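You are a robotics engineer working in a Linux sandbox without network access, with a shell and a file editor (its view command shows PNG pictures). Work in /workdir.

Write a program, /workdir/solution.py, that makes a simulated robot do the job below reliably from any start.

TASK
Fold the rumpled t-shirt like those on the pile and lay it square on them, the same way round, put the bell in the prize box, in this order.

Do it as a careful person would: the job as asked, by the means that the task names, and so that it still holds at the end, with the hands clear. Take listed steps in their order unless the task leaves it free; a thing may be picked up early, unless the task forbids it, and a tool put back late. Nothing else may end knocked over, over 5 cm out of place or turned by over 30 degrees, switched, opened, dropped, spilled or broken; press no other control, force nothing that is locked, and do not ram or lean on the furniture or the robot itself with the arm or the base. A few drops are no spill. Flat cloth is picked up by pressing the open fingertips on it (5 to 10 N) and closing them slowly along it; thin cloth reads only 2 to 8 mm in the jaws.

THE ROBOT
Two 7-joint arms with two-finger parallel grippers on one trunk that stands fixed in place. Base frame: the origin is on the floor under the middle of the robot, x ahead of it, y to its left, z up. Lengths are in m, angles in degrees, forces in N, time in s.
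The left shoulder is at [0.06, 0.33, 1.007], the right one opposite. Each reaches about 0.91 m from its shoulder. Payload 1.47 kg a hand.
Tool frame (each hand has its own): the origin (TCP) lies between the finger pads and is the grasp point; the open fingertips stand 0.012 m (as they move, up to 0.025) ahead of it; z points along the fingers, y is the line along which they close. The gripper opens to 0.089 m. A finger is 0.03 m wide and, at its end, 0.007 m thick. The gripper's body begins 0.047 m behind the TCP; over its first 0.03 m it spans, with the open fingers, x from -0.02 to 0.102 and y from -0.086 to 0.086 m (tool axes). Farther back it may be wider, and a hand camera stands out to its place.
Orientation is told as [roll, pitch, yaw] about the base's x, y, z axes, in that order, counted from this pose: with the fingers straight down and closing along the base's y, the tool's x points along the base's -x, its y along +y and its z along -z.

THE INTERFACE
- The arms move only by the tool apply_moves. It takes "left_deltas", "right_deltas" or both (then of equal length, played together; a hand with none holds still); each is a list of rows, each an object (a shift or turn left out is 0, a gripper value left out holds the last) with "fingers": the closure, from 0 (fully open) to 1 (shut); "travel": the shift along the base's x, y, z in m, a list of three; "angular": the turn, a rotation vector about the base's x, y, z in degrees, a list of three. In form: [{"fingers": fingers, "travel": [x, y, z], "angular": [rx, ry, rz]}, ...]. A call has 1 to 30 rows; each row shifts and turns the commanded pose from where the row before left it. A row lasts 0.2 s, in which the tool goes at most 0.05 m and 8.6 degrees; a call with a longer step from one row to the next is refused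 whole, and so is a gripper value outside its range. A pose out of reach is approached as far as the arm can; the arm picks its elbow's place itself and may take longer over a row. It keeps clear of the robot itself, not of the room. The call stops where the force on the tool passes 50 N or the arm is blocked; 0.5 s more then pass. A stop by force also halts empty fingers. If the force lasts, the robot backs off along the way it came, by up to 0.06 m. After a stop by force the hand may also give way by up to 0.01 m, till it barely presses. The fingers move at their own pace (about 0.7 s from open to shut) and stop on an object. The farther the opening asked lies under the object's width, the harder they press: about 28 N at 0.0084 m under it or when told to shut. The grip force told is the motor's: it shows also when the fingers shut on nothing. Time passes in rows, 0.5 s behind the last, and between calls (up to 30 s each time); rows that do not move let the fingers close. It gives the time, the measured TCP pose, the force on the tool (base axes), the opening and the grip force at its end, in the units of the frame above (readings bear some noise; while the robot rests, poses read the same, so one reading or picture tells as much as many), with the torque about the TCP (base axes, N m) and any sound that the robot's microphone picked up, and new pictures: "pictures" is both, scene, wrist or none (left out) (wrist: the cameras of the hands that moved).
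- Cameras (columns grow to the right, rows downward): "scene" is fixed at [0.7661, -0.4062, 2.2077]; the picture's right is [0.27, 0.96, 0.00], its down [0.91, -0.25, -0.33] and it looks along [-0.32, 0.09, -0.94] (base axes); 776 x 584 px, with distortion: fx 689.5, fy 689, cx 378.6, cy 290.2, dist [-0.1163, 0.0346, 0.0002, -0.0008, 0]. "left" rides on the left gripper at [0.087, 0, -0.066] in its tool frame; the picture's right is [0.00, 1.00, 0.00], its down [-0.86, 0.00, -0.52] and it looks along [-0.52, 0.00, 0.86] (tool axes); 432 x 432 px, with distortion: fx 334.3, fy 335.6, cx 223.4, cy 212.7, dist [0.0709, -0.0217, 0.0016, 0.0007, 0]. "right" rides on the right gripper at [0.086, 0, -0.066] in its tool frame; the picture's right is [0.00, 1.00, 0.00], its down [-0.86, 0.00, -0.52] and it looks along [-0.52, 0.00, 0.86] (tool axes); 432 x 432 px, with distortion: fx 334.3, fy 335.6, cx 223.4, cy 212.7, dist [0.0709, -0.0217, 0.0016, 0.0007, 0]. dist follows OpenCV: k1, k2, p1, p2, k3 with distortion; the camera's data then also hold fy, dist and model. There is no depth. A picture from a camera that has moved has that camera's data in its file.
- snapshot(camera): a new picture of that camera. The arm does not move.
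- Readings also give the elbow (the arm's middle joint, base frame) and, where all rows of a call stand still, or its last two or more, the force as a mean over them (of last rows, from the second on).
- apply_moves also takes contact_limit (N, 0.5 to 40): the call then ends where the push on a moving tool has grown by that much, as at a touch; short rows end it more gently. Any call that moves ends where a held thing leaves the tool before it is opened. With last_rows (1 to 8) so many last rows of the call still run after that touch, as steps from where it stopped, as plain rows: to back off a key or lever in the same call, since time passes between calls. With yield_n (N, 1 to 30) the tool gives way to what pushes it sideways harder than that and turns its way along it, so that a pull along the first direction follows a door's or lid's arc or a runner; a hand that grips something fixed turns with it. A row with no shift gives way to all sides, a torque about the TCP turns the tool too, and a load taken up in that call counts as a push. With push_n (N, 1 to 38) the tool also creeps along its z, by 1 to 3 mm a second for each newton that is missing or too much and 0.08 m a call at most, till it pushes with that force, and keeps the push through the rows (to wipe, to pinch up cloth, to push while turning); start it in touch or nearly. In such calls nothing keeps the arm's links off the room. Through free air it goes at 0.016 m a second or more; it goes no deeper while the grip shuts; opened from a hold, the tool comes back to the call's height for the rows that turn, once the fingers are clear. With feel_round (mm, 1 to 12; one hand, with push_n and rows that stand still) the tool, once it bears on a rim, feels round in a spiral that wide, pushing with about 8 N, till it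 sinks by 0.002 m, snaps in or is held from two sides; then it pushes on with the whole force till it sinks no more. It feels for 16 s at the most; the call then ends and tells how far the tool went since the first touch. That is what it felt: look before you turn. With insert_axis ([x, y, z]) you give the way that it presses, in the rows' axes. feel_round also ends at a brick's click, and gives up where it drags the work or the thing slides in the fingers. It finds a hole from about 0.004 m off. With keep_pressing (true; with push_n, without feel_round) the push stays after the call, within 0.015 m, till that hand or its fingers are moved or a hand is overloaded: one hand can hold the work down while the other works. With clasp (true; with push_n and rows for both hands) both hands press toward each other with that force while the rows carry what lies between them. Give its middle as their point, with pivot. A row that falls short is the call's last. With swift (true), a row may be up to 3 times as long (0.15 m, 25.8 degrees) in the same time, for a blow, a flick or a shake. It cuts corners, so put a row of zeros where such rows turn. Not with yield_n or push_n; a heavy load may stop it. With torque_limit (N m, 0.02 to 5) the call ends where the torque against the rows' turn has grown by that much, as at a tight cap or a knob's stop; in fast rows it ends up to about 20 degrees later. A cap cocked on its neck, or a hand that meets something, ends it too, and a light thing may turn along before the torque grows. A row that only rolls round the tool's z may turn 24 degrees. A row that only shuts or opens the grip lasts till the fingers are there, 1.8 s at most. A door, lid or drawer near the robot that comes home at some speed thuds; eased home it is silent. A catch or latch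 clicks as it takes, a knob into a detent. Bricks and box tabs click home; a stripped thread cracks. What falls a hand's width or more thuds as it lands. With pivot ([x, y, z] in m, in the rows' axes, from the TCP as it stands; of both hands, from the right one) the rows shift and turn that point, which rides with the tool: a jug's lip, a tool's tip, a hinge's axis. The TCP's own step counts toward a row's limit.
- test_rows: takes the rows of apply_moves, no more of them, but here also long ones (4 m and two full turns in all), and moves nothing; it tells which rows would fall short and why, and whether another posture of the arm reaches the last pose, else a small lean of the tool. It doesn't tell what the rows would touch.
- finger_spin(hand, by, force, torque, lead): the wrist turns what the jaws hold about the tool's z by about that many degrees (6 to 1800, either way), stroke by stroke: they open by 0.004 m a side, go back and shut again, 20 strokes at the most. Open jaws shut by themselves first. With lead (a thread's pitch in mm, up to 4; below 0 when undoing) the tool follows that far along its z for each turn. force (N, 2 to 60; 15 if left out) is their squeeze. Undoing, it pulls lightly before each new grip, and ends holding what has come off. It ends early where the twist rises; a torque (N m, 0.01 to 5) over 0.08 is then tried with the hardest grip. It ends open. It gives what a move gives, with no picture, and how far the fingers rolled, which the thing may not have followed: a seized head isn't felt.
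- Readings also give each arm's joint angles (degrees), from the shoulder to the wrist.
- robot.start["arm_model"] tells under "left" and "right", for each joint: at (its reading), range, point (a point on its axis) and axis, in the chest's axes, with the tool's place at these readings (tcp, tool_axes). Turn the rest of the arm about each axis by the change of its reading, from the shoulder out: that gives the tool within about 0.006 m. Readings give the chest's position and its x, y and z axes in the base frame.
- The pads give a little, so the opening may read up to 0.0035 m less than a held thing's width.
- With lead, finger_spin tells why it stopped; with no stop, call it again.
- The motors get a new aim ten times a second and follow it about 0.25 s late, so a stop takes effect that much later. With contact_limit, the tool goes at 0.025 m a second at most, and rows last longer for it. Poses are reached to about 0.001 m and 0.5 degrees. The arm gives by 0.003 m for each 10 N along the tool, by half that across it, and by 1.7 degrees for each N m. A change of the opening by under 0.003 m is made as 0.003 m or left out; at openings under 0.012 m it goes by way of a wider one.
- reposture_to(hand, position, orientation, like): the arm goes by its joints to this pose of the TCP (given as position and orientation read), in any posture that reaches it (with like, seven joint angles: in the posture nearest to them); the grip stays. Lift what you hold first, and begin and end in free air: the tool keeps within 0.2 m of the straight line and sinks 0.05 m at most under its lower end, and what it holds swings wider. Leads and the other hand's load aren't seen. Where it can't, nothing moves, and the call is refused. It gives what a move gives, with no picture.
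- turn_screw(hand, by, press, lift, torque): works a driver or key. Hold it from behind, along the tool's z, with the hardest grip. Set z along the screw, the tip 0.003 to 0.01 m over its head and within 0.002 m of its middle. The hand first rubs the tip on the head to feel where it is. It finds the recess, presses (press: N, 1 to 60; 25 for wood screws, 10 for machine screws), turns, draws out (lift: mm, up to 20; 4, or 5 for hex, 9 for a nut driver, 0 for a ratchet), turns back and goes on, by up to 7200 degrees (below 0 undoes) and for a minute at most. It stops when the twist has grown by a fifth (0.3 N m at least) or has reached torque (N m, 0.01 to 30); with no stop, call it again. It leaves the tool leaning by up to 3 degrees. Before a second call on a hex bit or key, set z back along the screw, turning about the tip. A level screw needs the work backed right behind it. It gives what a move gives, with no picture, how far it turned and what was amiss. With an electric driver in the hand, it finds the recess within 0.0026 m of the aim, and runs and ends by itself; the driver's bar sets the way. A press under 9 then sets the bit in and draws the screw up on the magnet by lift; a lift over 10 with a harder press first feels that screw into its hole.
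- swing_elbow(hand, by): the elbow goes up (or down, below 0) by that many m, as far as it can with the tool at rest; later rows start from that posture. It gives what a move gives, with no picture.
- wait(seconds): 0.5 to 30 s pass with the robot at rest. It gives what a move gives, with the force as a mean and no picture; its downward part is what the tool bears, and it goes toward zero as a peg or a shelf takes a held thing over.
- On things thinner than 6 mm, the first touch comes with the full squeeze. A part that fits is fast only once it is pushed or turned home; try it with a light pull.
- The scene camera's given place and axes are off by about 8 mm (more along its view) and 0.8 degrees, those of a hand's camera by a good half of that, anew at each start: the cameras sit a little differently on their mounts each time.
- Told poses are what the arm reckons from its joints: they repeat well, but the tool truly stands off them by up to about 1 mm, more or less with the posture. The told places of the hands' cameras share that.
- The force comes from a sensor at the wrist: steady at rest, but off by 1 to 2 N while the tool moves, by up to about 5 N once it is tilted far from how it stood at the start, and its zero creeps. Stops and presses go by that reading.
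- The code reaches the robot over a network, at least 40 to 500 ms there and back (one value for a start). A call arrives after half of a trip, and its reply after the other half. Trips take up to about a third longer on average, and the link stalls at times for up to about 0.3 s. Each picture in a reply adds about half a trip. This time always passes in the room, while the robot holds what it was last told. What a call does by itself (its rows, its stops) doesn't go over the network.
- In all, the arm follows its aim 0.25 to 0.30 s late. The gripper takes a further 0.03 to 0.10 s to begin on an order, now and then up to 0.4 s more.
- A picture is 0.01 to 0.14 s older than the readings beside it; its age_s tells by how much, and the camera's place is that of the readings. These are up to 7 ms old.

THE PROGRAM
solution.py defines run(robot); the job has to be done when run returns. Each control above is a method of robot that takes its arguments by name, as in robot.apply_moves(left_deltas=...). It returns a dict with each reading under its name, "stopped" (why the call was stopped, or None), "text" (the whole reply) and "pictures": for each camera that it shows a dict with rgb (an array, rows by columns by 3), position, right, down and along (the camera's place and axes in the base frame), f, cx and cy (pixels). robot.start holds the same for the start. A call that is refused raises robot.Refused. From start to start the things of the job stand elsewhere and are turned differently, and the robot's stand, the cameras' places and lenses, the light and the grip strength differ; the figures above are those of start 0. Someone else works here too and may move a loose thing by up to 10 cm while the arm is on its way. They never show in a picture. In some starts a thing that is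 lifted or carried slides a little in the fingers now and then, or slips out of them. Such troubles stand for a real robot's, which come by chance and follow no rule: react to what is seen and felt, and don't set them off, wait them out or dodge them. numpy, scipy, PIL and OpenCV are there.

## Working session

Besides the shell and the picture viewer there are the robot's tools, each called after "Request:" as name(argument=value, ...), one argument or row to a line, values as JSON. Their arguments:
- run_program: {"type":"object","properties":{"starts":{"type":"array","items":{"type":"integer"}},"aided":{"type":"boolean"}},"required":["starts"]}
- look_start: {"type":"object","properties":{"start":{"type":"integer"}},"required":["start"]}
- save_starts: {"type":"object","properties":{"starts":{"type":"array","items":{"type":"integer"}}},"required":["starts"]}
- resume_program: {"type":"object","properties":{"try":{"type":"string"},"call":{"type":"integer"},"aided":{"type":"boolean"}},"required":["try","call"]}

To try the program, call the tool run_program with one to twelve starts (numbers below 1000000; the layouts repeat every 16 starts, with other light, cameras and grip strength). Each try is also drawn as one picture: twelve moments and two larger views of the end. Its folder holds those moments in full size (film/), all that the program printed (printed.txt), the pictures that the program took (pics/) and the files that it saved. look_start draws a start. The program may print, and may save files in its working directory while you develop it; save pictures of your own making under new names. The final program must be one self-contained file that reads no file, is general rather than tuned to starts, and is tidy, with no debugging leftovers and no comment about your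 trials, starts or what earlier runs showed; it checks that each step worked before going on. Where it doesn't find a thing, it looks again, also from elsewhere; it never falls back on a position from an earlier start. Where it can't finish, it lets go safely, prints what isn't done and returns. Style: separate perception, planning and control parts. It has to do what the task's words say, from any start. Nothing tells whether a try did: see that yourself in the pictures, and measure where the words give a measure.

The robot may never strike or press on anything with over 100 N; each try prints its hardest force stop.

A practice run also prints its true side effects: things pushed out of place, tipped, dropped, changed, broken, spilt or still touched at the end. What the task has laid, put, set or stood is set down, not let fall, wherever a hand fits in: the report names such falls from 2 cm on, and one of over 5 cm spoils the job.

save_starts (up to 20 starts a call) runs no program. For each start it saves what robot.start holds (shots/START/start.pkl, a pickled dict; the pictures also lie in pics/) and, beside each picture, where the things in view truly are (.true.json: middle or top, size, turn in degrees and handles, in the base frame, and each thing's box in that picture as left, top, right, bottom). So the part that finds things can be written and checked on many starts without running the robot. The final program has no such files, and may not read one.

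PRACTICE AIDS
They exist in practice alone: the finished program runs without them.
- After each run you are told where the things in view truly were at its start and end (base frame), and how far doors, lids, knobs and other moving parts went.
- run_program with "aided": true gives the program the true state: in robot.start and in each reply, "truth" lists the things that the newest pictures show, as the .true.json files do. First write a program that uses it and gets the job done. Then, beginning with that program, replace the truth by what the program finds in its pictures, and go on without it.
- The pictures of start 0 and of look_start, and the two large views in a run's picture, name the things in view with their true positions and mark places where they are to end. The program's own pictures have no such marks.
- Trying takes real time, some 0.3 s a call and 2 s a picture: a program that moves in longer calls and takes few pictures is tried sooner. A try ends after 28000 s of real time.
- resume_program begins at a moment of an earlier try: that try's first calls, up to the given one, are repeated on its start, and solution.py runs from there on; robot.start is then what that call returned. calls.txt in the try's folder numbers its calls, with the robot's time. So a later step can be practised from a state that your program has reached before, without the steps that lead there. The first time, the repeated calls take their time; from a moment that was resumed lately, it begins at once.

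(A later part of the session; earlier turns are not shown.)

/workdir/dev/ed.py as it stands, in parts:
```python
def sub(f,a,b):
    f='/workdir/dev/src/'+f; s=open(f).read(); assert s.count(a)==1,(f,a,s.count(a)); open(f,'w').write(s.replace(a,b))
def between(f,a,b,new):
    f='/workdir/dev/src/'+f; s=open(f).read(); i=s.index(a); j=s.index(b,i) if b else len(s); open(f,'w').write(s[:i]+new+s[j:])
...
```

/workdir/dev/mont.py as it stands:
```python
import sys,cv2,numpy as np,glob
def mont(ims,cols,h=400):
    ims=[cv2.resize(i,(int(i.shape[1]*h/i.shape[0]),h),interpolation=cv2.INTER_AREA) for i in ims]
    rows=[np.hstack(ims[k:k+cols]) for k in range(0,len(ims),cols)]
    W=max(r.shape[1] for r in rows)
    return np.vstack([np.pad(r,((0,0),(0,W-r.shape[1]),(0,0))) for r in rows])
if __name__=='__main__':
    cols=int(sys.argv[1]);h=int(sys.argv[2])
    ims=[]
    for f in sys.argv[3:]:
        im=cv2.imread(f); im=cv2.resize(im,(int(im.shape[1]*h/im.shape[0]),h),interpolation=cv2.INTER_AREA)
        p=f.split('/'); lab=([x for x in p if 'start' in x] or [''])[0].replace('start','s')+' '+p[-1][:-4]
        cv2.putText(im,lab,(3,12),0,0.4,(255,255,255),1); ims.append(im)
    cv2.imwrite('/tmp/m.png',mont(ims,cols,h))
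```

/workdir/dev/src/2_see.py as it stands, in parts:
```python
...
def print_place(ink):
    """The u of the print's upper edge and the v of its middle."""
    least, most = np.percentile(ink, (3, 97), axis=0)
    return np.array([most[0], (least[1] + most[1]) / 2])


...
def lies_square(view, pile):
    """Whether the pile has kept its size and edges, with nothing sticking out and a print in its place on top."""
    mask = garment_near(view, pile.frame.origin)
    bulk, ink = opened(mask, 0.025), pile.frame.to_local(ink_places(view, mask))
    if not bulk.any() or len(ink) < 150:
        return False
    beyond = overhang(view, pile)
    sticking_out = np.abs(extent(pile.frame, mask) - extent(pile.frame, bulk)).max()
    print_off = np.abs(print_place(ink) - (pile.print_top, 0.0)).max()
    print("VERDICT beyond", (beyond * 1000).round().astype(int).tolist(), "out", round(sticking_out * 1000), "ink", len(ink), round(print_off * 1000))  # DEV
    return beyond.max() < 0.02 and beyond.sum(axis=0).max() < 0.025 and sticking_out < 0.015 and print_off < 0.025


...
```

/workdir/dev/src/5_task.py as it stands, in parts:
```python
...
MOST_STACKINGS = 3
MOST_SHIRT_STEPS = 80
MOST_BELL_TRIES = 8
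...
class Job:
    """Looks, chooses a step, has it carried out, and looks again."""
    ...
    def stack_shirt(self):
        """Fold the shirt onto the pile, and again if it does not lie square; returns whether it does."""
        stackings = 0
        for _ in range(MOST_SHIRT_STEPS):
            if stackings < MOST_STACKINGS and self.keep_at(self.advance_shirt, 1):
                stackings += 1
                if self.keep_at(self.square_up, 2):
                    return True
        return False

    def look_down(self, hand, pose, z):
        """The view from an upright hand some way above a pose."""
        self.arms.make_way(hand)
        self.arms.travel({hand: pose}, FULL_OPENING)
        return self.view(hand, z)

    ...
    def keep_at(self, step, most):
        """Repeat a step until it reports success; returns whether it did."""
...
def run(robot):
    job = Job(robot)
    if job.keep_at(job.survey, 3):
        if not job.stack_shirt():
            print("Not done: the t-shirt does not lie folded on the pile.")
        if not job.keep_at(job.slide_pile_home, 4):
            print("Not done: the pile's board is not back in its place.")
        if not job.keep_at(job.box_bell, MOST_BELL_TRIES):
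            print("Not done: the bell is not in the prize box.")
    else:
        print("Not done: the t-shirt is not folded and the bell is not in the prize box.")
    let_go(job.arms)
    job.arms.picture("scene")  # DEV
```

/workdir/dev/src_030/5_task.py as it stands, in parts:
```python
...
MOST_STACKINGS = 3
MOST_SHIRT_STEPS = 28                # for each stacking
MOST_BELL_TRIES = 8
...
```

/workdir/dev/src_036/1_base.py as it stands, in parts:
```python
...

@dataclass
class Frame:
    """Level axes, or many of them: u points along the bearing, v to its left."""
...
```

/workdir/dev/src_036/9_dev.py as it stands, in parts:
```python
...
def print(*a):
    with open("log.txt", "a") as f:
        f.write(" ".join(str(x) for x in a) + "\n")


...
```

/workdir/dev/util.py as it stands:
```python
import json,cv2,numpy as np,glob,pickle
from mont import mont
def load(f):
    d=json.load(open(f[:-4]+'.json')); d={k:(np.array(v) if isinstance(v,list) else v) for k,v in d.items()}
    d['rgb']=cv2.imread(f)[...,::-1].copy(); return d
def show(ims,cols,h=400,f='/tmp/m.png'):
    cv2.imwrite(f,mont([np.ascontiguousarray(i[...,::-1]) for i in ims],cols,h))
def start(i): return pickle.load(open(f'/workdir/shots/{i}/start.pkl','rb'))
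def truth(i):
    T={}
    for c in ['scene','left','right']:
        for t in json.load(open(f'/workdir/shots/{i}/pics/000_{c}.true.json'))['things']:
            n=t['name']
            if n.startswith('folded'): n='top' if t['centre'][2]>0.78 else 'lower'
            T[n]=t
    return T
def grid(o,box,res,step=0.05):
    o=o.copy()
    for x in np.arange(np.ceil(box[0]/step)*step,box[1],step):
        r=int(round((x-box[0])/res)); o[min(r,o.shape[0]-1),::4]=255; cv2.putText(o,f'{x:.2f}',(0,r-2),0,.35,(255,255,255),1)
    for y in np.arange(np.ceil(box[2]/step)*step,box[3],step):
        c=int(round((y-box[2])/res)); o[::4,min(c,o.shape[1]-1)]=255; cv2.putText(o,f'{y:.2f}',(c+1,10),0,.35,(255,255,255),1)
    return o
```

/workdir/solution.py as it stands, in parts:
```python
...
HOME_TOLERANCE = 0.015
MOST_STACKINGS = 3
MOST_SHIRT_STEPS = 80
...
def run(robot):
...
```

View /tmp/m.png

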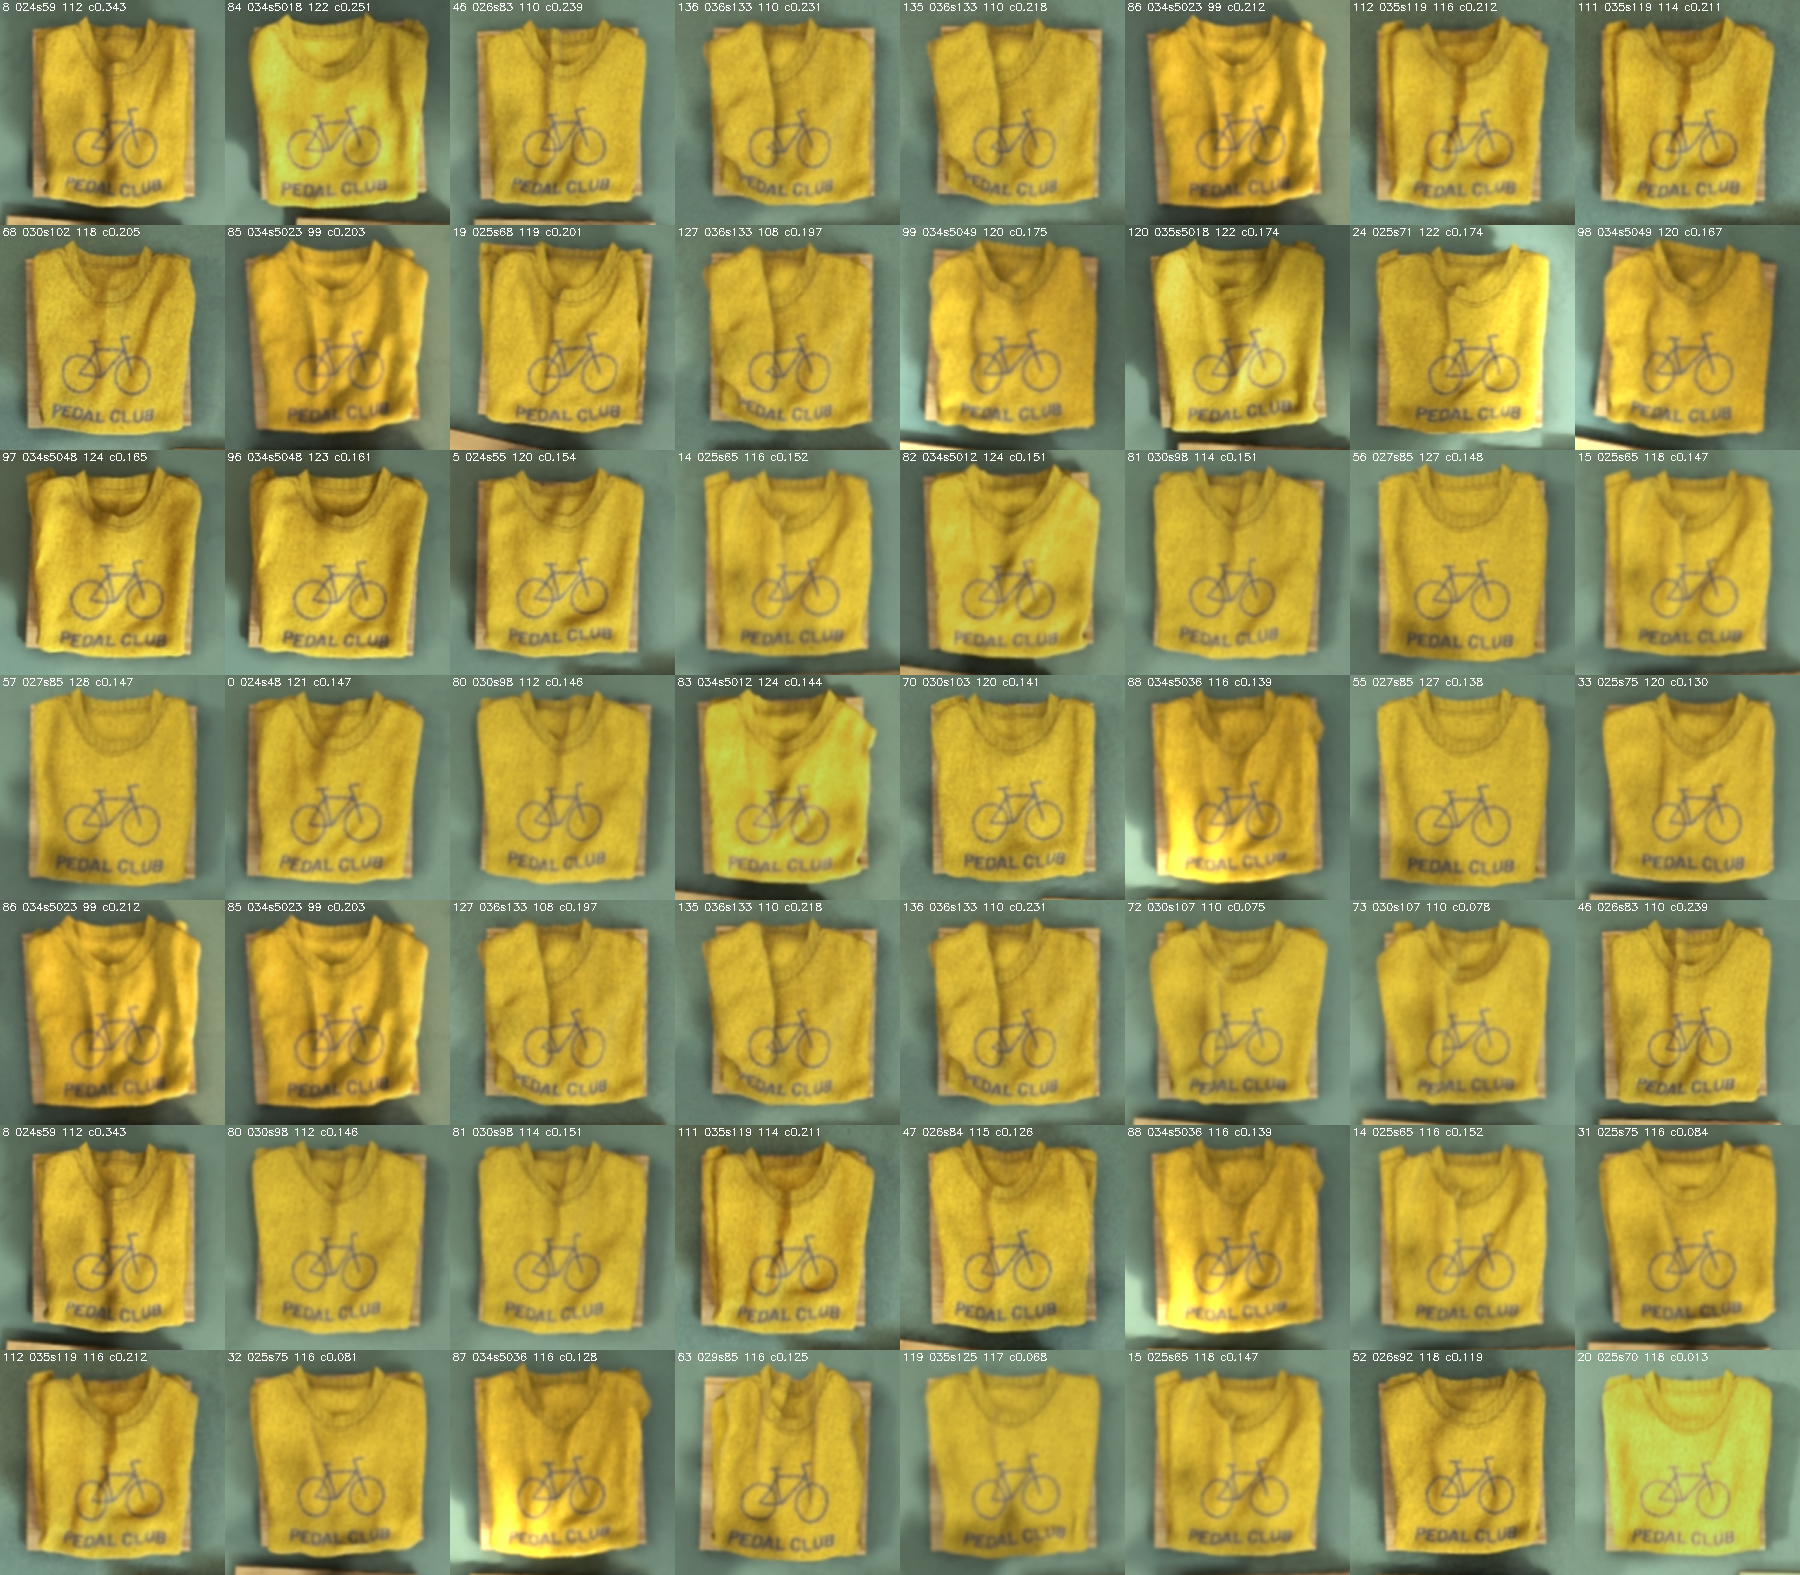

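```bash
cd /workdir/dev; for d in ../runs/036_*; do echo $d $(stat -c %y $d/pics/000_scene.png | cut -c12-19) $(stat -c %y $d/printed.txt | cut -c12-19); done; cat src/9_dev.py; cat mk.sh; cat > e.py <<'E'
exec(open('/workdir/dev/ed.py').read())
sub(S,'''@dataclass
class Pile:''','''def is_pleated(ink):
    """Whether the printed bicycle looks too narrow for the cloth to lie smooth."""
    bicycle = ink[ink[:, 0] > print_place(ink)[0] - BICYCLE_SIZE[0]]
    print("   bicycle", round(np.ptp(np.percentile(bicycle[:, 1], (1, 99))) * 1000))  # DEV
    return np.ptp(np.percentile(bicycle[:, 1], (1, 99))) < BICYCLE_SIZE[1] - 0.011


@dataclass
class Pile:''')
sub(S,'''"""Whether the pile has kept its size and edges, with nothing sticking out and a print in its place on top."""''','''"""Whether the pile has kept its size and edges, with nothing sticking out and a smooth front on top."""''')
sub(S,"if not bulk.any() or len(ink) < 150:","if not bulk.any() or len(ink) < 150 or is_pleated(ink):")
between(T,"        stackings = 0\n","    def look_down(",'''        return any(self.keep_at(self.advance_shirt, MOST_SHIRT_STEPS) and self.keep_at(self.square_up, 2)
                   for _ in range(MOST_STACKINGS))

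''')
sub(T,"MOST_SHIRT_STEPS = 80","MOST_SHIRT_STEPS = 35                # for each stacking")
sub(T,"does not lie folded on the pile","does not lie neatly folded on the pile")
E
cat ed.py; python3 e.py; sed -n 44,56p src/1_base.py; grep -n "def stack_shirt" -A10 src/5_task.py
```

```text
../runs/036_start128 00:00:00 17:34:22
../runs/036_start129 00:00:00 17:34:17
../runs/036_start131 00:00:00 17:33:13
../runs/036_start132 00:00:00 17:57:56
../runs/036_start133 00:00:00 17:56:00
../runs/036_start134 00:00:00 17:34:22
../runs/036_start135 00:00:00 17:34:21
../runs/036_start136 00:00:00 17:33:05
../runs/036_start139 00:00:00 18:08:14
../runs/036_start141 00:00:00 17:33:13
../runs/036_start142 00:00:00 17:33:11
../runs/036_start143 00:00:00 18:17:06


# ---- development only: logging wrapper
import time as _time, traceback as _tb, pickle as _pk, builtins as _bi


def print(*a):
    with open("log.txt", "a") as f:
        f.write(" ".join(str(x) for x in a) + "\n")


class _Logged:
    def __init__(self, robot):
        self._r, self.start, self.Refused, self.n = robot, robot.start, robot.Refused, 0
        self.truth = {}

    def __getattr__(self, name):
        def f(**kw):
            t = _time.time(); self.n += 1
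            try:
                r = getattr(self._r, name)(**kw)
            except self.Refused as e:
                print(f"  [{self.n}] {name} REFUSED {e}"); raise
            who = ">".join(fr.name for fr in _tb.extract_stack()[-7:-1] if fr.name not in ("call", "play", "f", "run", "_run", "<module>"))
            if "left_position" in r and name != "snapshot":
                A = Arms(self); A.readings = r
                hs = [h for h in HANDS if h + "_deltas" in kw or kw.get("hand") == h] or HANDS
                print(f"  [{self.n}] {who} t={r['time_s']:.0f} rt={_time.time()-t:.0f}", *[f"| {h[0]} {np.round(A.pose(h)[:3],3).tolist()} {np.round(A.pose(h)[3:]).astype(int).tolist()} w={r[h+'_width']*1000:.1f} F={np.round(r[h+'_force'],1).tolist()} q={np.round(r[h+'_joint angles']).astype(int).tolist()}".replace(", ", ",") for h in hs], r.get("stopped") or "")
            else:
                print(f"  [{self.n}] {name} {kw.get('camera','')}")
            for l in r["text"].split("\n"):
                if l and not l.startswith(("time_s", "left_", "right_", "chest", "stopped", "left joints", "right joints", "pictures", "taken", "every row", "stops so far")):
                    print("      >>", l[:260])
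            for t in r.get("truth") or []:
                self.truth[t["name"]] = t
                if t["name"] == "yellow t-shirt" and name == "snapshot":
                    print("      TRUTH", {k: v for k, v in t.items() if k not in ("name", "box", "centre")})
            return r
        return f


_run = run


def run(robot):
    t = _time.time()
    try:
        _run(_Logged(robot))
    except Exception:
        print(_tb.format_exc()); _bi.print(_tb.format_exc()[-600:])
    print("END real", round(_time.time() - t))
#!/bin/bash
# mk.sh [extra files]: development build with the logging wrapper;  mk.sh final: the plain program
cd /workdir/dev/src
if [ "$1" = final ]; then cat [1-5]_*.py | grep -v "# DEV" > ../../solution.py; else cat [1-5]_*.py "$@" 9_dev.py > ../../solution.py; fi
python3 -m py_compile ../../solution.py; date
def sub(f,a,b):
    f='/workdir/dev/src/'+f; s=open(f).read(); assert s.count(a)==1,(f,a,s.count(a)); open(f,'w').write(s.replace(a,b))
def between(f,a,b,new):
    f='/workdir/dev/src/'+f; s=open(f).read(); i=s.index(a); j=s.index(b,i) if b else len(s); open(f,'w').write(s[:i]+new+s[j:])
B,S,P,C,T='1_base.py','2_see.py','3_plan.py','4_ctrl.py','5_task.py'

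# Half of the flat shirt's outline: (up from the hem, out from the middle).
SHIRT_HALF = np.array([(0.0, 0.17), (0.295, 0.17), (0.28, 0.205), (0.365, 0.25), (0.44, 0.145),
                       (0.466, 0.072), (0.478, 0.06), (0.462, 0.035), (0.457, 0.0)])
SHIRT_OUTLINE = np.r_[SHIRT_HALF, SHIRT_HALF[-2::-1] * [1, -1]]
BODY_HALF_WIDTH = 0.17
STRIP_WIDTHS = np.array([0.202, 0.186])     # at the hem and the shoulders, with both sides folded under
STRIP_WIDTH = STRIP_WIDTHS.mean()


class Trouble(Exception):
    """A step did not work out."""

213:    def stack_shirt(self):
214-        """Fold the shirt onto the pile, and again if it does not lie square; returns whether it does."""
215-        return any(self.keep_at(self.advance_shirt, MOST_SHIRT_STEPS) and self.keep_at(self.square_up, 2)
216-                   for _ in range(MOST_STACKINGS))
217-
218-    def look_down(self, hand, pose, z):
219-        """The view from an upright hand some way above a pose."""
220-        self.arms.make_way(hand)
221-        self.arms.travel({hand: pose}, FULL_OPENING)
222-        return self.view(hand, z)
223-
```

```bash
cd /workdir/dev; cat > e.py <<'E'
exec(open('/workdir/dev/ed.py').read())
sub(B,"BODY_HALF_WIDTH = 0.17\n","BODY_HALF_WIDTH = 0.17\nBICYCLE_SIZE = (0.075, 0.126)        # of the picture on the chest, along and across the shirt\n")
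E
python3 e.py; cat > t7.py <<'E'
exec(open('/workdir/dev/lib.py').read())
import pickle,builtins
print=lambda *a:0
builtins.print([(i,d['f'].split('/')[0]) for i,d in enumerate(pickle.load(open('/tmp/vdata.pkl','rb'))) if is_pleated(d['ink'])])
E
python3 t7.py
cat > src/x_redo.py <<'E'


_square_up = Job.square_up


def _once_more(self):
    return _square_up(self) if "off the pile" in self.done else bool(self.done.append("square up"))


Job.square_up = _once_more
E
./mk.sh x_redo.py
```

```text
[(8, '024_start59'), (46, '026_start83'), (47, '026_start84'), (72, '030_start107'), (73, '030_start107'), (80, '030_start98'), (81, '030_start98'), (85, '034_start5023'), (86, '034_start5023'), (111, '035_start119'), (127, '036_start133'), (135, '036_start133'), (136, '036_start133')]
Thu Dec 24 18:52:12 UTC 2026
```

Request:
run_program(
  starts=[144,146,149,151,154,155,158,159],
)

```text
start 144: the program ran to its end; ended at 958 s after 348 calls; force stops 0; side effects: none; picture: runs/037_start144/film.png
truly, at the start (base frame, m): yellow t-shirt middle [0.58, 0.052, 0.775], its own corners (two of the hem, then the upper outer ends) [[0.515, 0.042, 0.741], [0.576, 0.076, 0.741], [0.682, 0.017, 0.741], [0.594, 0.009, 0.741]], the middle of its top edge [0.59, 0.027, 0.816], 17% lying open; bell middle [0.301, -0.515, 0.754], turned 15.0 degrees; club box top [0.304, -0.769, 0.761], turned -92.0 degrees; prize box middle [0.304, -0.769, 0.774], turned -92.0 degrees; red reflector middle [0.312, -0.815, 0.772], turned -6.0 degrees; prize board middle [0.305, -0.706, 0.748], turned -92.0 degrees
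truly, at the end (base frame, m): yellow t-shirt middle [0.548, -0.728, 0.812], its own corners (two of the hem, then the upper outer ends) [[0.66, -0.645, 0.817], [0.66, -0.761, 0.807], [0.599, -0.726, 0.807], [0.596, -0.723, 0.822]], the middle of its top edge [0.667, -0.734, 0.8], 29% lying open; bell middle [0.304, -0.763, 0.775], turned -44.0 degrees; club box top [0.304, -0.769, 0.761], turned -92.0 degrees; prize box middle [0.304, -0.769, 0.774], turned -92.0 degrees; prize board middle [0.305, -0.706, 0.748], turned -92.0 degrees; red reflector middle [0.312, -0.815, 0.772], turned -6.0 degrees

start 146: the program ran to its end; ended at 840 s after 304 calls; force stops 0; side effects: none; picture: runs/037_start146/film.png
truly, at the start (base frame, m): yellow t-shirt middle [0.654, 0.046, 0.775], its own corners (two of the hem, then the upper outer ends) [[0.594, 0.019, 0.741], [0.644, 0.068, 0.741], [0.762, 0.04, 0.741], [0.68, 0.008, 0.741]], the middle of its top edge [0.671, 0.024, 0.816], 17% lying open; bell middle [0.298, -0.479, 0.759], turned 146.0 degrees; club box top [0.368, -0.7, 0.761], turned -87.0 degrees; prize box middle [0.368, -0.7, 0.774], turned -87.0 degrees; red reflector middle [0.38, -0.744, 0.772], turned -1.0 degrees
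truly, at the end (base frame, m): yellow t-shirt middle [0.601, -0.651, 0.812], its own corners (two of the hem, then the upper outer ends) [[0.725, -0.592, 0.801], [0.705, -0.674, 0.809], [0.638, -0.631, 0.817], [0.631, -0.614, 0.821]], the middle of its top edge [0.719, -0.663, 0.801], 27% lying open; bell middle [0.365, -0.683, 0.777], turned 120.0 degrees; club box top [0.368, -0.7, 0.761], turned -87.0 degrees; prize box middle [0.368, -0.7, 0.774], turned -87.0 degrees; red reflector middle [0.38, -0.744, 0.772], turned -1.0 degrees; prize board middle [0.365, -0.637, 0.748], turned -87.0 degrees

start 149: the program ran to its end; ended at 1417 s after 495 calls; force stops 0; side effects: none; picture: runs/037_start149/film.png
truly, at the start (base frame, m): yellow t-shirt middle [0.674, 0.185, 0.775], its own corners (two of the hem, then the upper outer ends) [[0.615, 0.156, 0.741], [0.663, 0.207, 0.741], [0.781, 0.183, 0.741], [0.701, 0.149, 0.741]], the middle of its top edge [0.691, 0.164, 0.816], 17% lying open; bell middle [0.275, -0.418, 0.773], turned -135.0 degrees; club box top [0.317, -0.58, 0.761], turned -86.0 degrees; folded yellow t-shirt middle [0.54, -0.492, 0.788], turned -85.0 degrees; folded yellow t-shirt middle [0.553, -0.483, 0.767], turned -87.0 degrees; prize board middle [0.312, -0.517, 0.748], turned -86.0 degrees; t-shirt board middle [0.545, -0.489, 0.748], turned -86.0 degrees
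truly, at the end (base frame, m): yellow t-shirt middle [0.539, -0.487, 0.812], its own corners (two of the hem, then the upper outer ends) [[0.661, -0.414, 0.812], [0.657, -0.512, 0.812], [0.585, -0.489, 0.806], [0.57, -0.474, 0.803]], the middle of its top edge [0.658, -0.494, 0.812], 27% lying open; bell middle [0.316, -0.559, 0.777], turned 139.0 degrees; club box top [0.317, -0.58, 0.761], turned -86.0 degrees; red reflector middle [0.33, -0.624, 0.772], turned 0.0 degrees; prize box middle [0.317, -0.58, 0.774], turned -86.0 degrees; prize board middle [0.312, -0.517, 0.748], turned -86.0 degrees

start 151: the program ran to its end; ended at 1037 s after 368 calls; force stops 0; side effects: none; picture: runs/037_start151/film.png
truly, at the start (base frame, m): yellow t-shirt middle [0.786, 0.292, 0.775], its own corners (two of the hem, then the upper outer ends) [[0.731, 0.256, 0.741], [0.772, 0.313, 0.741], [0.893, 0.304, 0.741], [0.817, 0.259, 0.741]], the middle of its top edge [0.806, 0.274, 0.816], 17% lying open; bell middle [0.457, -0.254, 0.773], turned 55.0 degrees; club box top [0.414, -0.434, 0.761], turned -94.0 degrees; prize board middle [0.419, -0.371, 0.748], turned -94.0 degrees; prize box middle [0.414, -0.434, 0.774], turned -94.0 degrees; red reflector middle [0.42, -0.48, 0.772], turned -8.0 degrees; folded yellow t-shirt middle [0.65, -0.422, 0.788], turned -89.0 degrees
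truly, at the end (base frame, m): yellow t-shirt middle [0.649, -0.414, 0.812], its own corners (two of the hem, then the upper outer ends) [[0.779, -0.351, 0.812], [0.77, -0.469, 0.807], [0.679, -0.422, 0.804], [0.698, -0.408, 0.824]], the middle of its top edge [0.765, -0.435, 0.805], 28% lying open; bell middle [0.423, -0.419, 0.777], turned -51.0 degrees; club box top [0.414, -0.434, 0.761], turned -94.0 degrees; red reflector middle [0.421, -0.48, 0.772], turned -8.0 degrees

start 154: the program ran to its end; ended at 1523 s after 503 calls; force stops 0; side effects: none; picture: runs/037_start154/film.png
truly, at the start (base frame, m): yellow t-shirt middle [0.659, 0.441, 0.775], its own corners (two of the hem, then the upper outer ends) [[0.601, 0.411, 0.741], [0.648, 0.463, 0.741], [0.767, 0.442, 0.741], [0.687, 0.406, 0.741]], the middle of its top edge [0.677, 0.421, 0.816], 17% lying open; bell middle [0.383, -0.195, 0.773], turned 33.0 degrees; club box top [0.418, -0.337, 0.761], turned -93.0 degrees; prize board middle [0.421, -0.274, 0.748], turned -93.0 degrees; prize box middle [0.418, -0.337, 0.774], turned -93.0 degrees; red reflector middle [0.425, -0.383, 0.772], turned -7.0 degrees; folded yellow t-shirt middle [0.641, -0.309, 0.788], turned -86.0 degrees
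truly, at the end (base frame, m): yellow t-shirt middle [0.64, -0.306, 0.811], its own corners (two of the hem, then the upper outer ends) [[0.756, -0.238, 0.809], [0.776, -0.371, 0.812], [0.658, -0.315, 0.833], [0.678, -0.306, 0.803]], the middle of its top edge [0.755, -0.301, 0.806], 28% lying open; bell middle [0.427, -0.319, 0.777], turned 48.0 degrees; club box top [0.418, -0.337, 0.761], turned -93.0 degrees

start 155: the program ran to its end; ended at 1055 s after 375 calls; force stops 0; side effects: none; picture: runs/037_start155/film.png
truly, at the start (base frame, m): yellow t-shirt middle [0.694, 0.368, 0.775], its own corners (two of the hem, then the upper outer ends) [[0.644, 0.326, 0.741], [0.678, 0.387, 0.741], [0.799, 0.392, 0.741], [0.729, 0.339, 0.741]], the middle of its top edge [0.716, 0.352, 0.816], 18% lying open; bell middle [0.312, -0.196, 0.773], turned -118.0 degrees; club box top [0.315, -0.374, 0.761], turned -92.0 degrees; prize board middle [0.317, -0.311, 0.748], turned -92.0 degrees; prize box middle [0.315, -0.374, 0.774], turned -92.0 degrees; folded yellow t-shirt middle [0.542, -0.368, 0.788], turned -85.0 degrees
truly, at the end (base frame, m): yellow t-shirt middle [0.537, -0.364, 0.814], its own corners (two of the hem, then the upper outer ends) [[0.654, -0.294, 0.808], [0.654, -0.402, 0.8], [0.579, -0.354, 0.805], [0.588, -0.38, 0.825]], the middle of its top edge [0.654, -0.368, 0.8], 27% lying open; bell middle [0.321, -0.352, 0.777], turned 53.0 degrees; club box top [0.315, -0.374, 0.761], turned -92.0 degrees; red reflector middle [0.324, -0.419, 0.772], turned -6.0 degrees

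start 158: the program ran to its end; ended at 798 s after 297 calls; force stops 0; side effects: none; picture: runs/037_start158/film.png
truly, at the start (base frame, m): yellow t-shirt middle [0.775, 0.467, 0.775], its own corners (two of the hem, then the upper outer ends) [[0.709, 0.467, 0.741], [0.775, 0.492, 0.741], [0.871, 0.418, 0.741], [0.783, 0.422, 0.741]], the middle of its top edge [0.781, 0.44, 0.816], 17% lying open; bell middle [0.327, -0.229, 0.759], turned -107.0 degrees; club box top [0.43, -0.377, 0.761], turned -85.0 degrees; prize board middle [0.425, -0.314, 0.748], turned -85.0 degrees; prize box middle [0.43, -0.377, 0.774], turned -85.0 degrees
truly, at the end (base frame, m): yellow t-shirt middle [0.641, -0.326, 0.813], its own corners (two of the hem, then the upper outer ends) [[0.768, -0.27, 0.807], [0.765, -0.389, 0.806], [0.684, -0.331, 0.81], [0.683, -0.303, 0.806]], the middle of its top edge [0.76, -0.335, 0.803], 26% lying open; bell middle [0.422, -0.363, 0.777], turned 164.0 degrees; club box top [0.43, -0.377, 0.761], turned -85.0 degrees

start 159: the program ran to its end; ended at 1108 s after 364 calls; force stops 0; side effects: none; picture: runs/037_start159/film.png
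truly, at the start (base frame, m): yellow t-shirt middle [0.676, 0.445, 0.775], its own corners (two of the hem, then the upper outer ends) [[0.618, 0.414, 0.741], [0.664, 0.466, 0.741], [0.784, 0.446, 0.741], [0.704, 0.409, 0.741]], the middle of its top edge [0.694, 0.424, 0.816], 17% lying open; bell middle [0.389, -0.053, 0.754], turned 176.0 degrees; club box top [0.366, -0.305, 0.761], turned -94.0 degrees; prize board middle [0.37, -0.242, 0.748], turned -94.0 degrees; prize box middle [0.366, -0.305, 0.774], turned -94.0 degrees; folded yellow t-shirt middle [0.599, -0.248, 0.788], turned -88.0 degrees; folded yellow t-shirt middle [0.607, -0.243, 0.767], turned -91.0 degrees; red reflector middle [0.373, -0.35, 0.772], turned -8.0 degrees; t-shirt board middle [0.604, -0.245, 0.748], turned -89.0 degrees
truly, at the end (base frame, m): yellow t-shirt middle [0.593, -0.249, 0.811], its own corners (two of the hem, then the upper outer ends) [[0.712, -0.196, 0.807], [0.714, -0.325, 0.812], [0.636, -0.223, 0.805], [0.625, -0.284, 0.808]], the middle of its top edge [0.714, -0.24, 0.809], 27% lying open; bell middle [0.372, -0.285, 0.775], turned -138.0 degrees; club box top [0.366, -0.305, 0.761], turned -94.0 degrees
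truly, parts that move: light switch rocker turns from -7 (shut) to 7 (open) degrees: 7 at the start, 7 to 7 on the way, 7 at the end
```

```bash
cd /workdir/dev; for d in ../runs/037_*; do echo; echo $d $(grep '^   hold' $d/log.txt | awk '{print $2$3$4}' | sed 's/[0-9.{].*//' | tr '\n' ' '); grep -E "Trying|Not done|Withdraw|keeps|VERDICT|bicycle|END|AWKWARD" $d/log.txt; done; python3 fq.py 037
```

```text
../runs/037_start144 byoneend bytwoends bythesleeves bythehem firstside secondside stack offthepile byoneend bytwoends bythesleeves bythehem byoneend bytwoends bythesleeves bythehem firstside secondside stack
   bicycle 120
VERDICT beyond [[6, 14], [10, 6]] out 6 ink 1137 4
   bicycle 120
VERDICT beyond [[6, 12], [8, 6]] out 6 ink 1139 4
END real 4607

../runs/037_start146 byoneend bytwoends bythesleeves bythehem firstside secondside stack offthepile byoneend byoneend bytwoends bythesleeves bythehem firstside secondside stack
AWKWARD
   bicycle 122
VERDICT beyond [[10, 3], [6, -1]] out 6 ink 996 10
   bicycle 122
VERDICT beyond [[10, 3], [6, -1]] out 6 ink 996 10
END real 3853

../runs/037_start149 byoneend bytwoends bythesleeves bythehem firstside secondside stack offthepile byoneend bytwoends bythesleeves bythehem byoneend bytwoends bythesleeves bythehem firstside secondside stack offthepile byoneend bytwoends bythesleeves byoneend bytwoends bythehem firstside secondside stack
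   bicycle 109
   bicycle 109
   bicycle 110
   bicycle 110
   bicycle 120
VERDICT beyond [[6, 1], [5, -1]] out 7 ink 1211 7
   bicycle 120
VERDICT beyond [[6, 1], [5, -1]] out 7 ink 1211 7
END real 5938

../runs/037_start151 byoneend bytwoends bythesleeves bythehem firstside secondside stack offthepile byoneend bytwoends byoneend bytwoends bythesleeves bythehem byoneend bytwoends bythesleeves bythehem firstside secondside stack
   bicycle 124
VERDICT beyond [[8, 1], [8, 8]] out 6 ink 1101 5
   bicycle 124
VERDICT beyond [[8, 1], [8, 8]] out 6 ink 1101 5
END real 4696

../runs/037_start154 byoneend bytwoends bythesleeves bythehem firstside secondside stack offthepile byoneend bytwoends byoneend bytwoends bythehem byoneend bytwoends bythesleeves bythehem firstside secondside stack offthepile byoneend bytwoends bythesleeves bythehem firstside secondside stack
   bicycle 112
   bicycle 112
   bicycle 111
   bicycle 111
   bicycle 121
VERDICT beyond [[6, 8], [4, 5]] out 5 ink 978 2
   bicycle 122
VERDICT beyond [[6, 5], [5, 6]] out 5 ink 990 2
Trying again: the bell is no longer under the hand.
END real 6126

../runs/037_start155 byoneend bytwoends bythesleeves bythehem firstside secondside stack offthepile byoneend bytwoends byoneend bytwoends bythehem byoneend bytwoends bytwoends bythesleeves bythehem firstside secondside stack
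The left arm keeps its posture: a move was refused (it found no way there; nothing moved).
The left arm keeps its posture: a move was refused (it found no way there; nothing moved).
   bicycle 118
VERDICT beyond [[7, 4], [4, 0]] out 5 ink 1014 7
   bicycle 118
VERDICT beyond [[7, 4], [4, 0]] out 5 ink 1014 7
END real 4657

../runs/037_start158 byoneend bytwoends bythehem firstside secondside stack offthepile byoneend bytwoends byoneend bytwoends bythesleeves bythehem firstside secondside stack
   bicycle 116
VERDICT beyond [[7, 3], [1, -7]] out 4 ink 805 7
   bicycle 116
VERDICT beyond [[7, 3], [1, -7]] out 4 ink 805 7
END real 3815

../runs/037_start159 byoneend bytwoends bythesleeves bythehem firstside secondside stack offthepile byoneend bytwoends byoneend bytwoends bythesleeves bytwoends bythesleeves bythehem byoneend bytwoends bythesleeves bythehem firstside secondside stack
   bicycle 118
VERDICT beyond [[6, 7], [11, 0]] out 4 ink 1157 4
   bicycle 118
VERDICT beyond [[6, 7], [11, 0]] out 4 ink 1157 4
END real 5336
144 372_right.png size 249x228 fill 0.86 W 193 199 210 221 227 collar w102 o-4 bike w118 o+3 | t 348 957.4 s snapshot
146 326_right.png size 254x214 fill 0.88 W 190 192 200 210 214 collar w109 o-6 bike w122 o-0 | t 304 840.1 s snapshot
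149 527_right.png size 247x213 fill 0.90 W 188 197 198 210 211 collar w105 o-16 bike w119 o-8 | t 495 1416.6 s snapshot
151 395_right.png size 247x220 fill 0.90 W 198 200 208 216 218 collar w124 o-9 bike w122 o-5 | t 368 1036.8 s snapshot
154 522_right.png size 250x222 fill 0.85 W 191 199 205 215 220 collar w127 o-16 bike w120 o-2 | t 503 1522.9 s snapshot
155 398_right.png size 245x215 fill 0.89 W 192 196 200 204 212 collar w100 o-11 bike w117 o-9 | t 373 1054.4 s snapshot
158 318_right.png size 246x208 fill 0.88 W 186 192 196 202 206 collar w96 o-11 bike w116 o-0 | t 297 797.8 s snapshot
159 390_right.png size 244x215 fill 0.91 W 190 198 204 212 214 collar w102 o+11 bike w117 o-1 | t 364 1107.8 s snapshot
```

View /tmp/m.png

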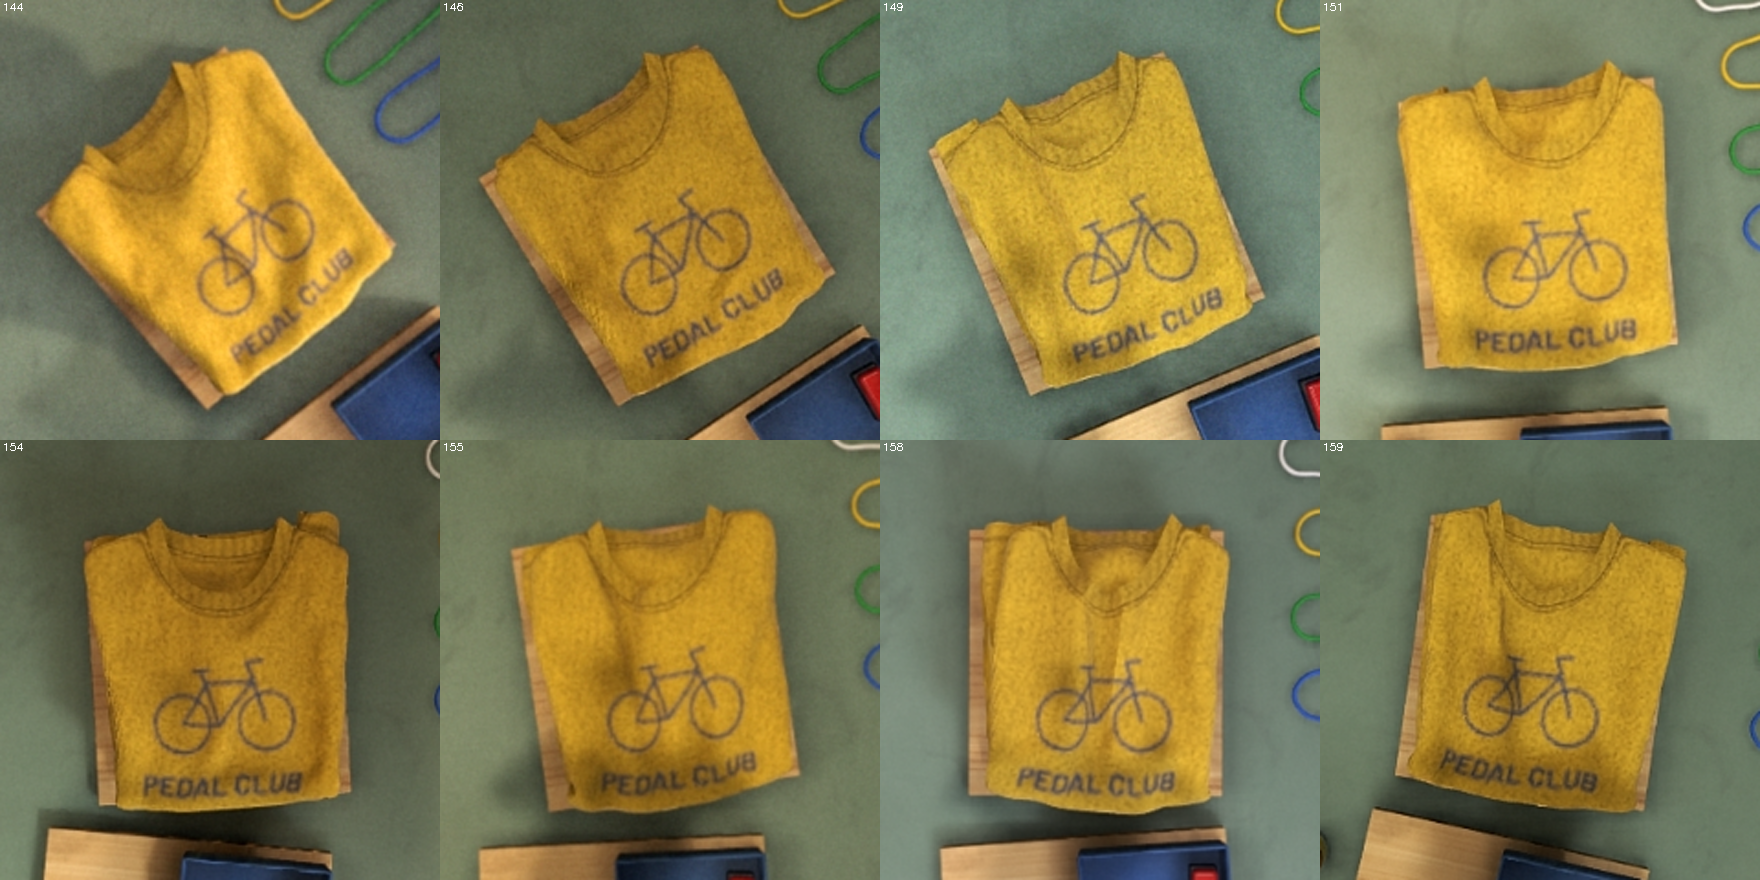

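```bash
cd /workdir/dev; cat > t8.py <<'E'
import glob,os,subprocess
def num(f): return int(os.path.basename(f).split('_')[0])
out=[]
for d in ('/workdir/runs/037_start149','/workdir/runs/037_start154'):
    P=[f for f in sorted(glob.glob(d+'/pics/*.png'),key=num) if num(f)>0]; k=-1
    for l in open(d+'/log.txt'):
        if '] snapshot' in l: k+=1
        if 'bicycle' in l: out.append(P[k]); break
subprocess.run(['python3','mont.py','2','750',*out])
E
python3 t8.py; cat > e.py <<'E'
exec(open('/workdir/dev/ed.py').read())
sub(T,"MOST_STACKINGS = 3","MOST_STACKINGS = 4")
sub(T,"MOST_SHIRT_STEPS = 35","MOST_SHIRT_STEPS = 28")
E
python3 e.py; ./mk.sh final; cp -r src src_038; cd ..; wc -l solution.py; grep -nE "DEV|DEBUG|truth|open\(|pickle" solution.py; grep -n "print(" solution.py; python3 -m pyflakes solution.py 2>&1 | head; awk 'length>120' solution.py
```

```text
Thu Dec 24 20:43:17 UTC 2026
1609 solution.py
1178:            print(f"Withdrawing the {hand} arm by its joints: {trouble}.")
1196:            print(f"The {hand} arm keeps its posture: {trouble}.")
1280:        print(f"While letting go: {trouble}.")
1593:                print(f"Trying again: {trouble}.")
1602:            print("Not done: the t-shirt does not lie neatly folded on the pile.")
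1604:            print("Not done: the pile's board is not back in its place.")
1606:            print("Not done: the bell is not in the prize box.")
1608:        print("Not done: the t-shirt is not folded and the bell is not in the prize box.")
python3.13: No module named pyflakes
```

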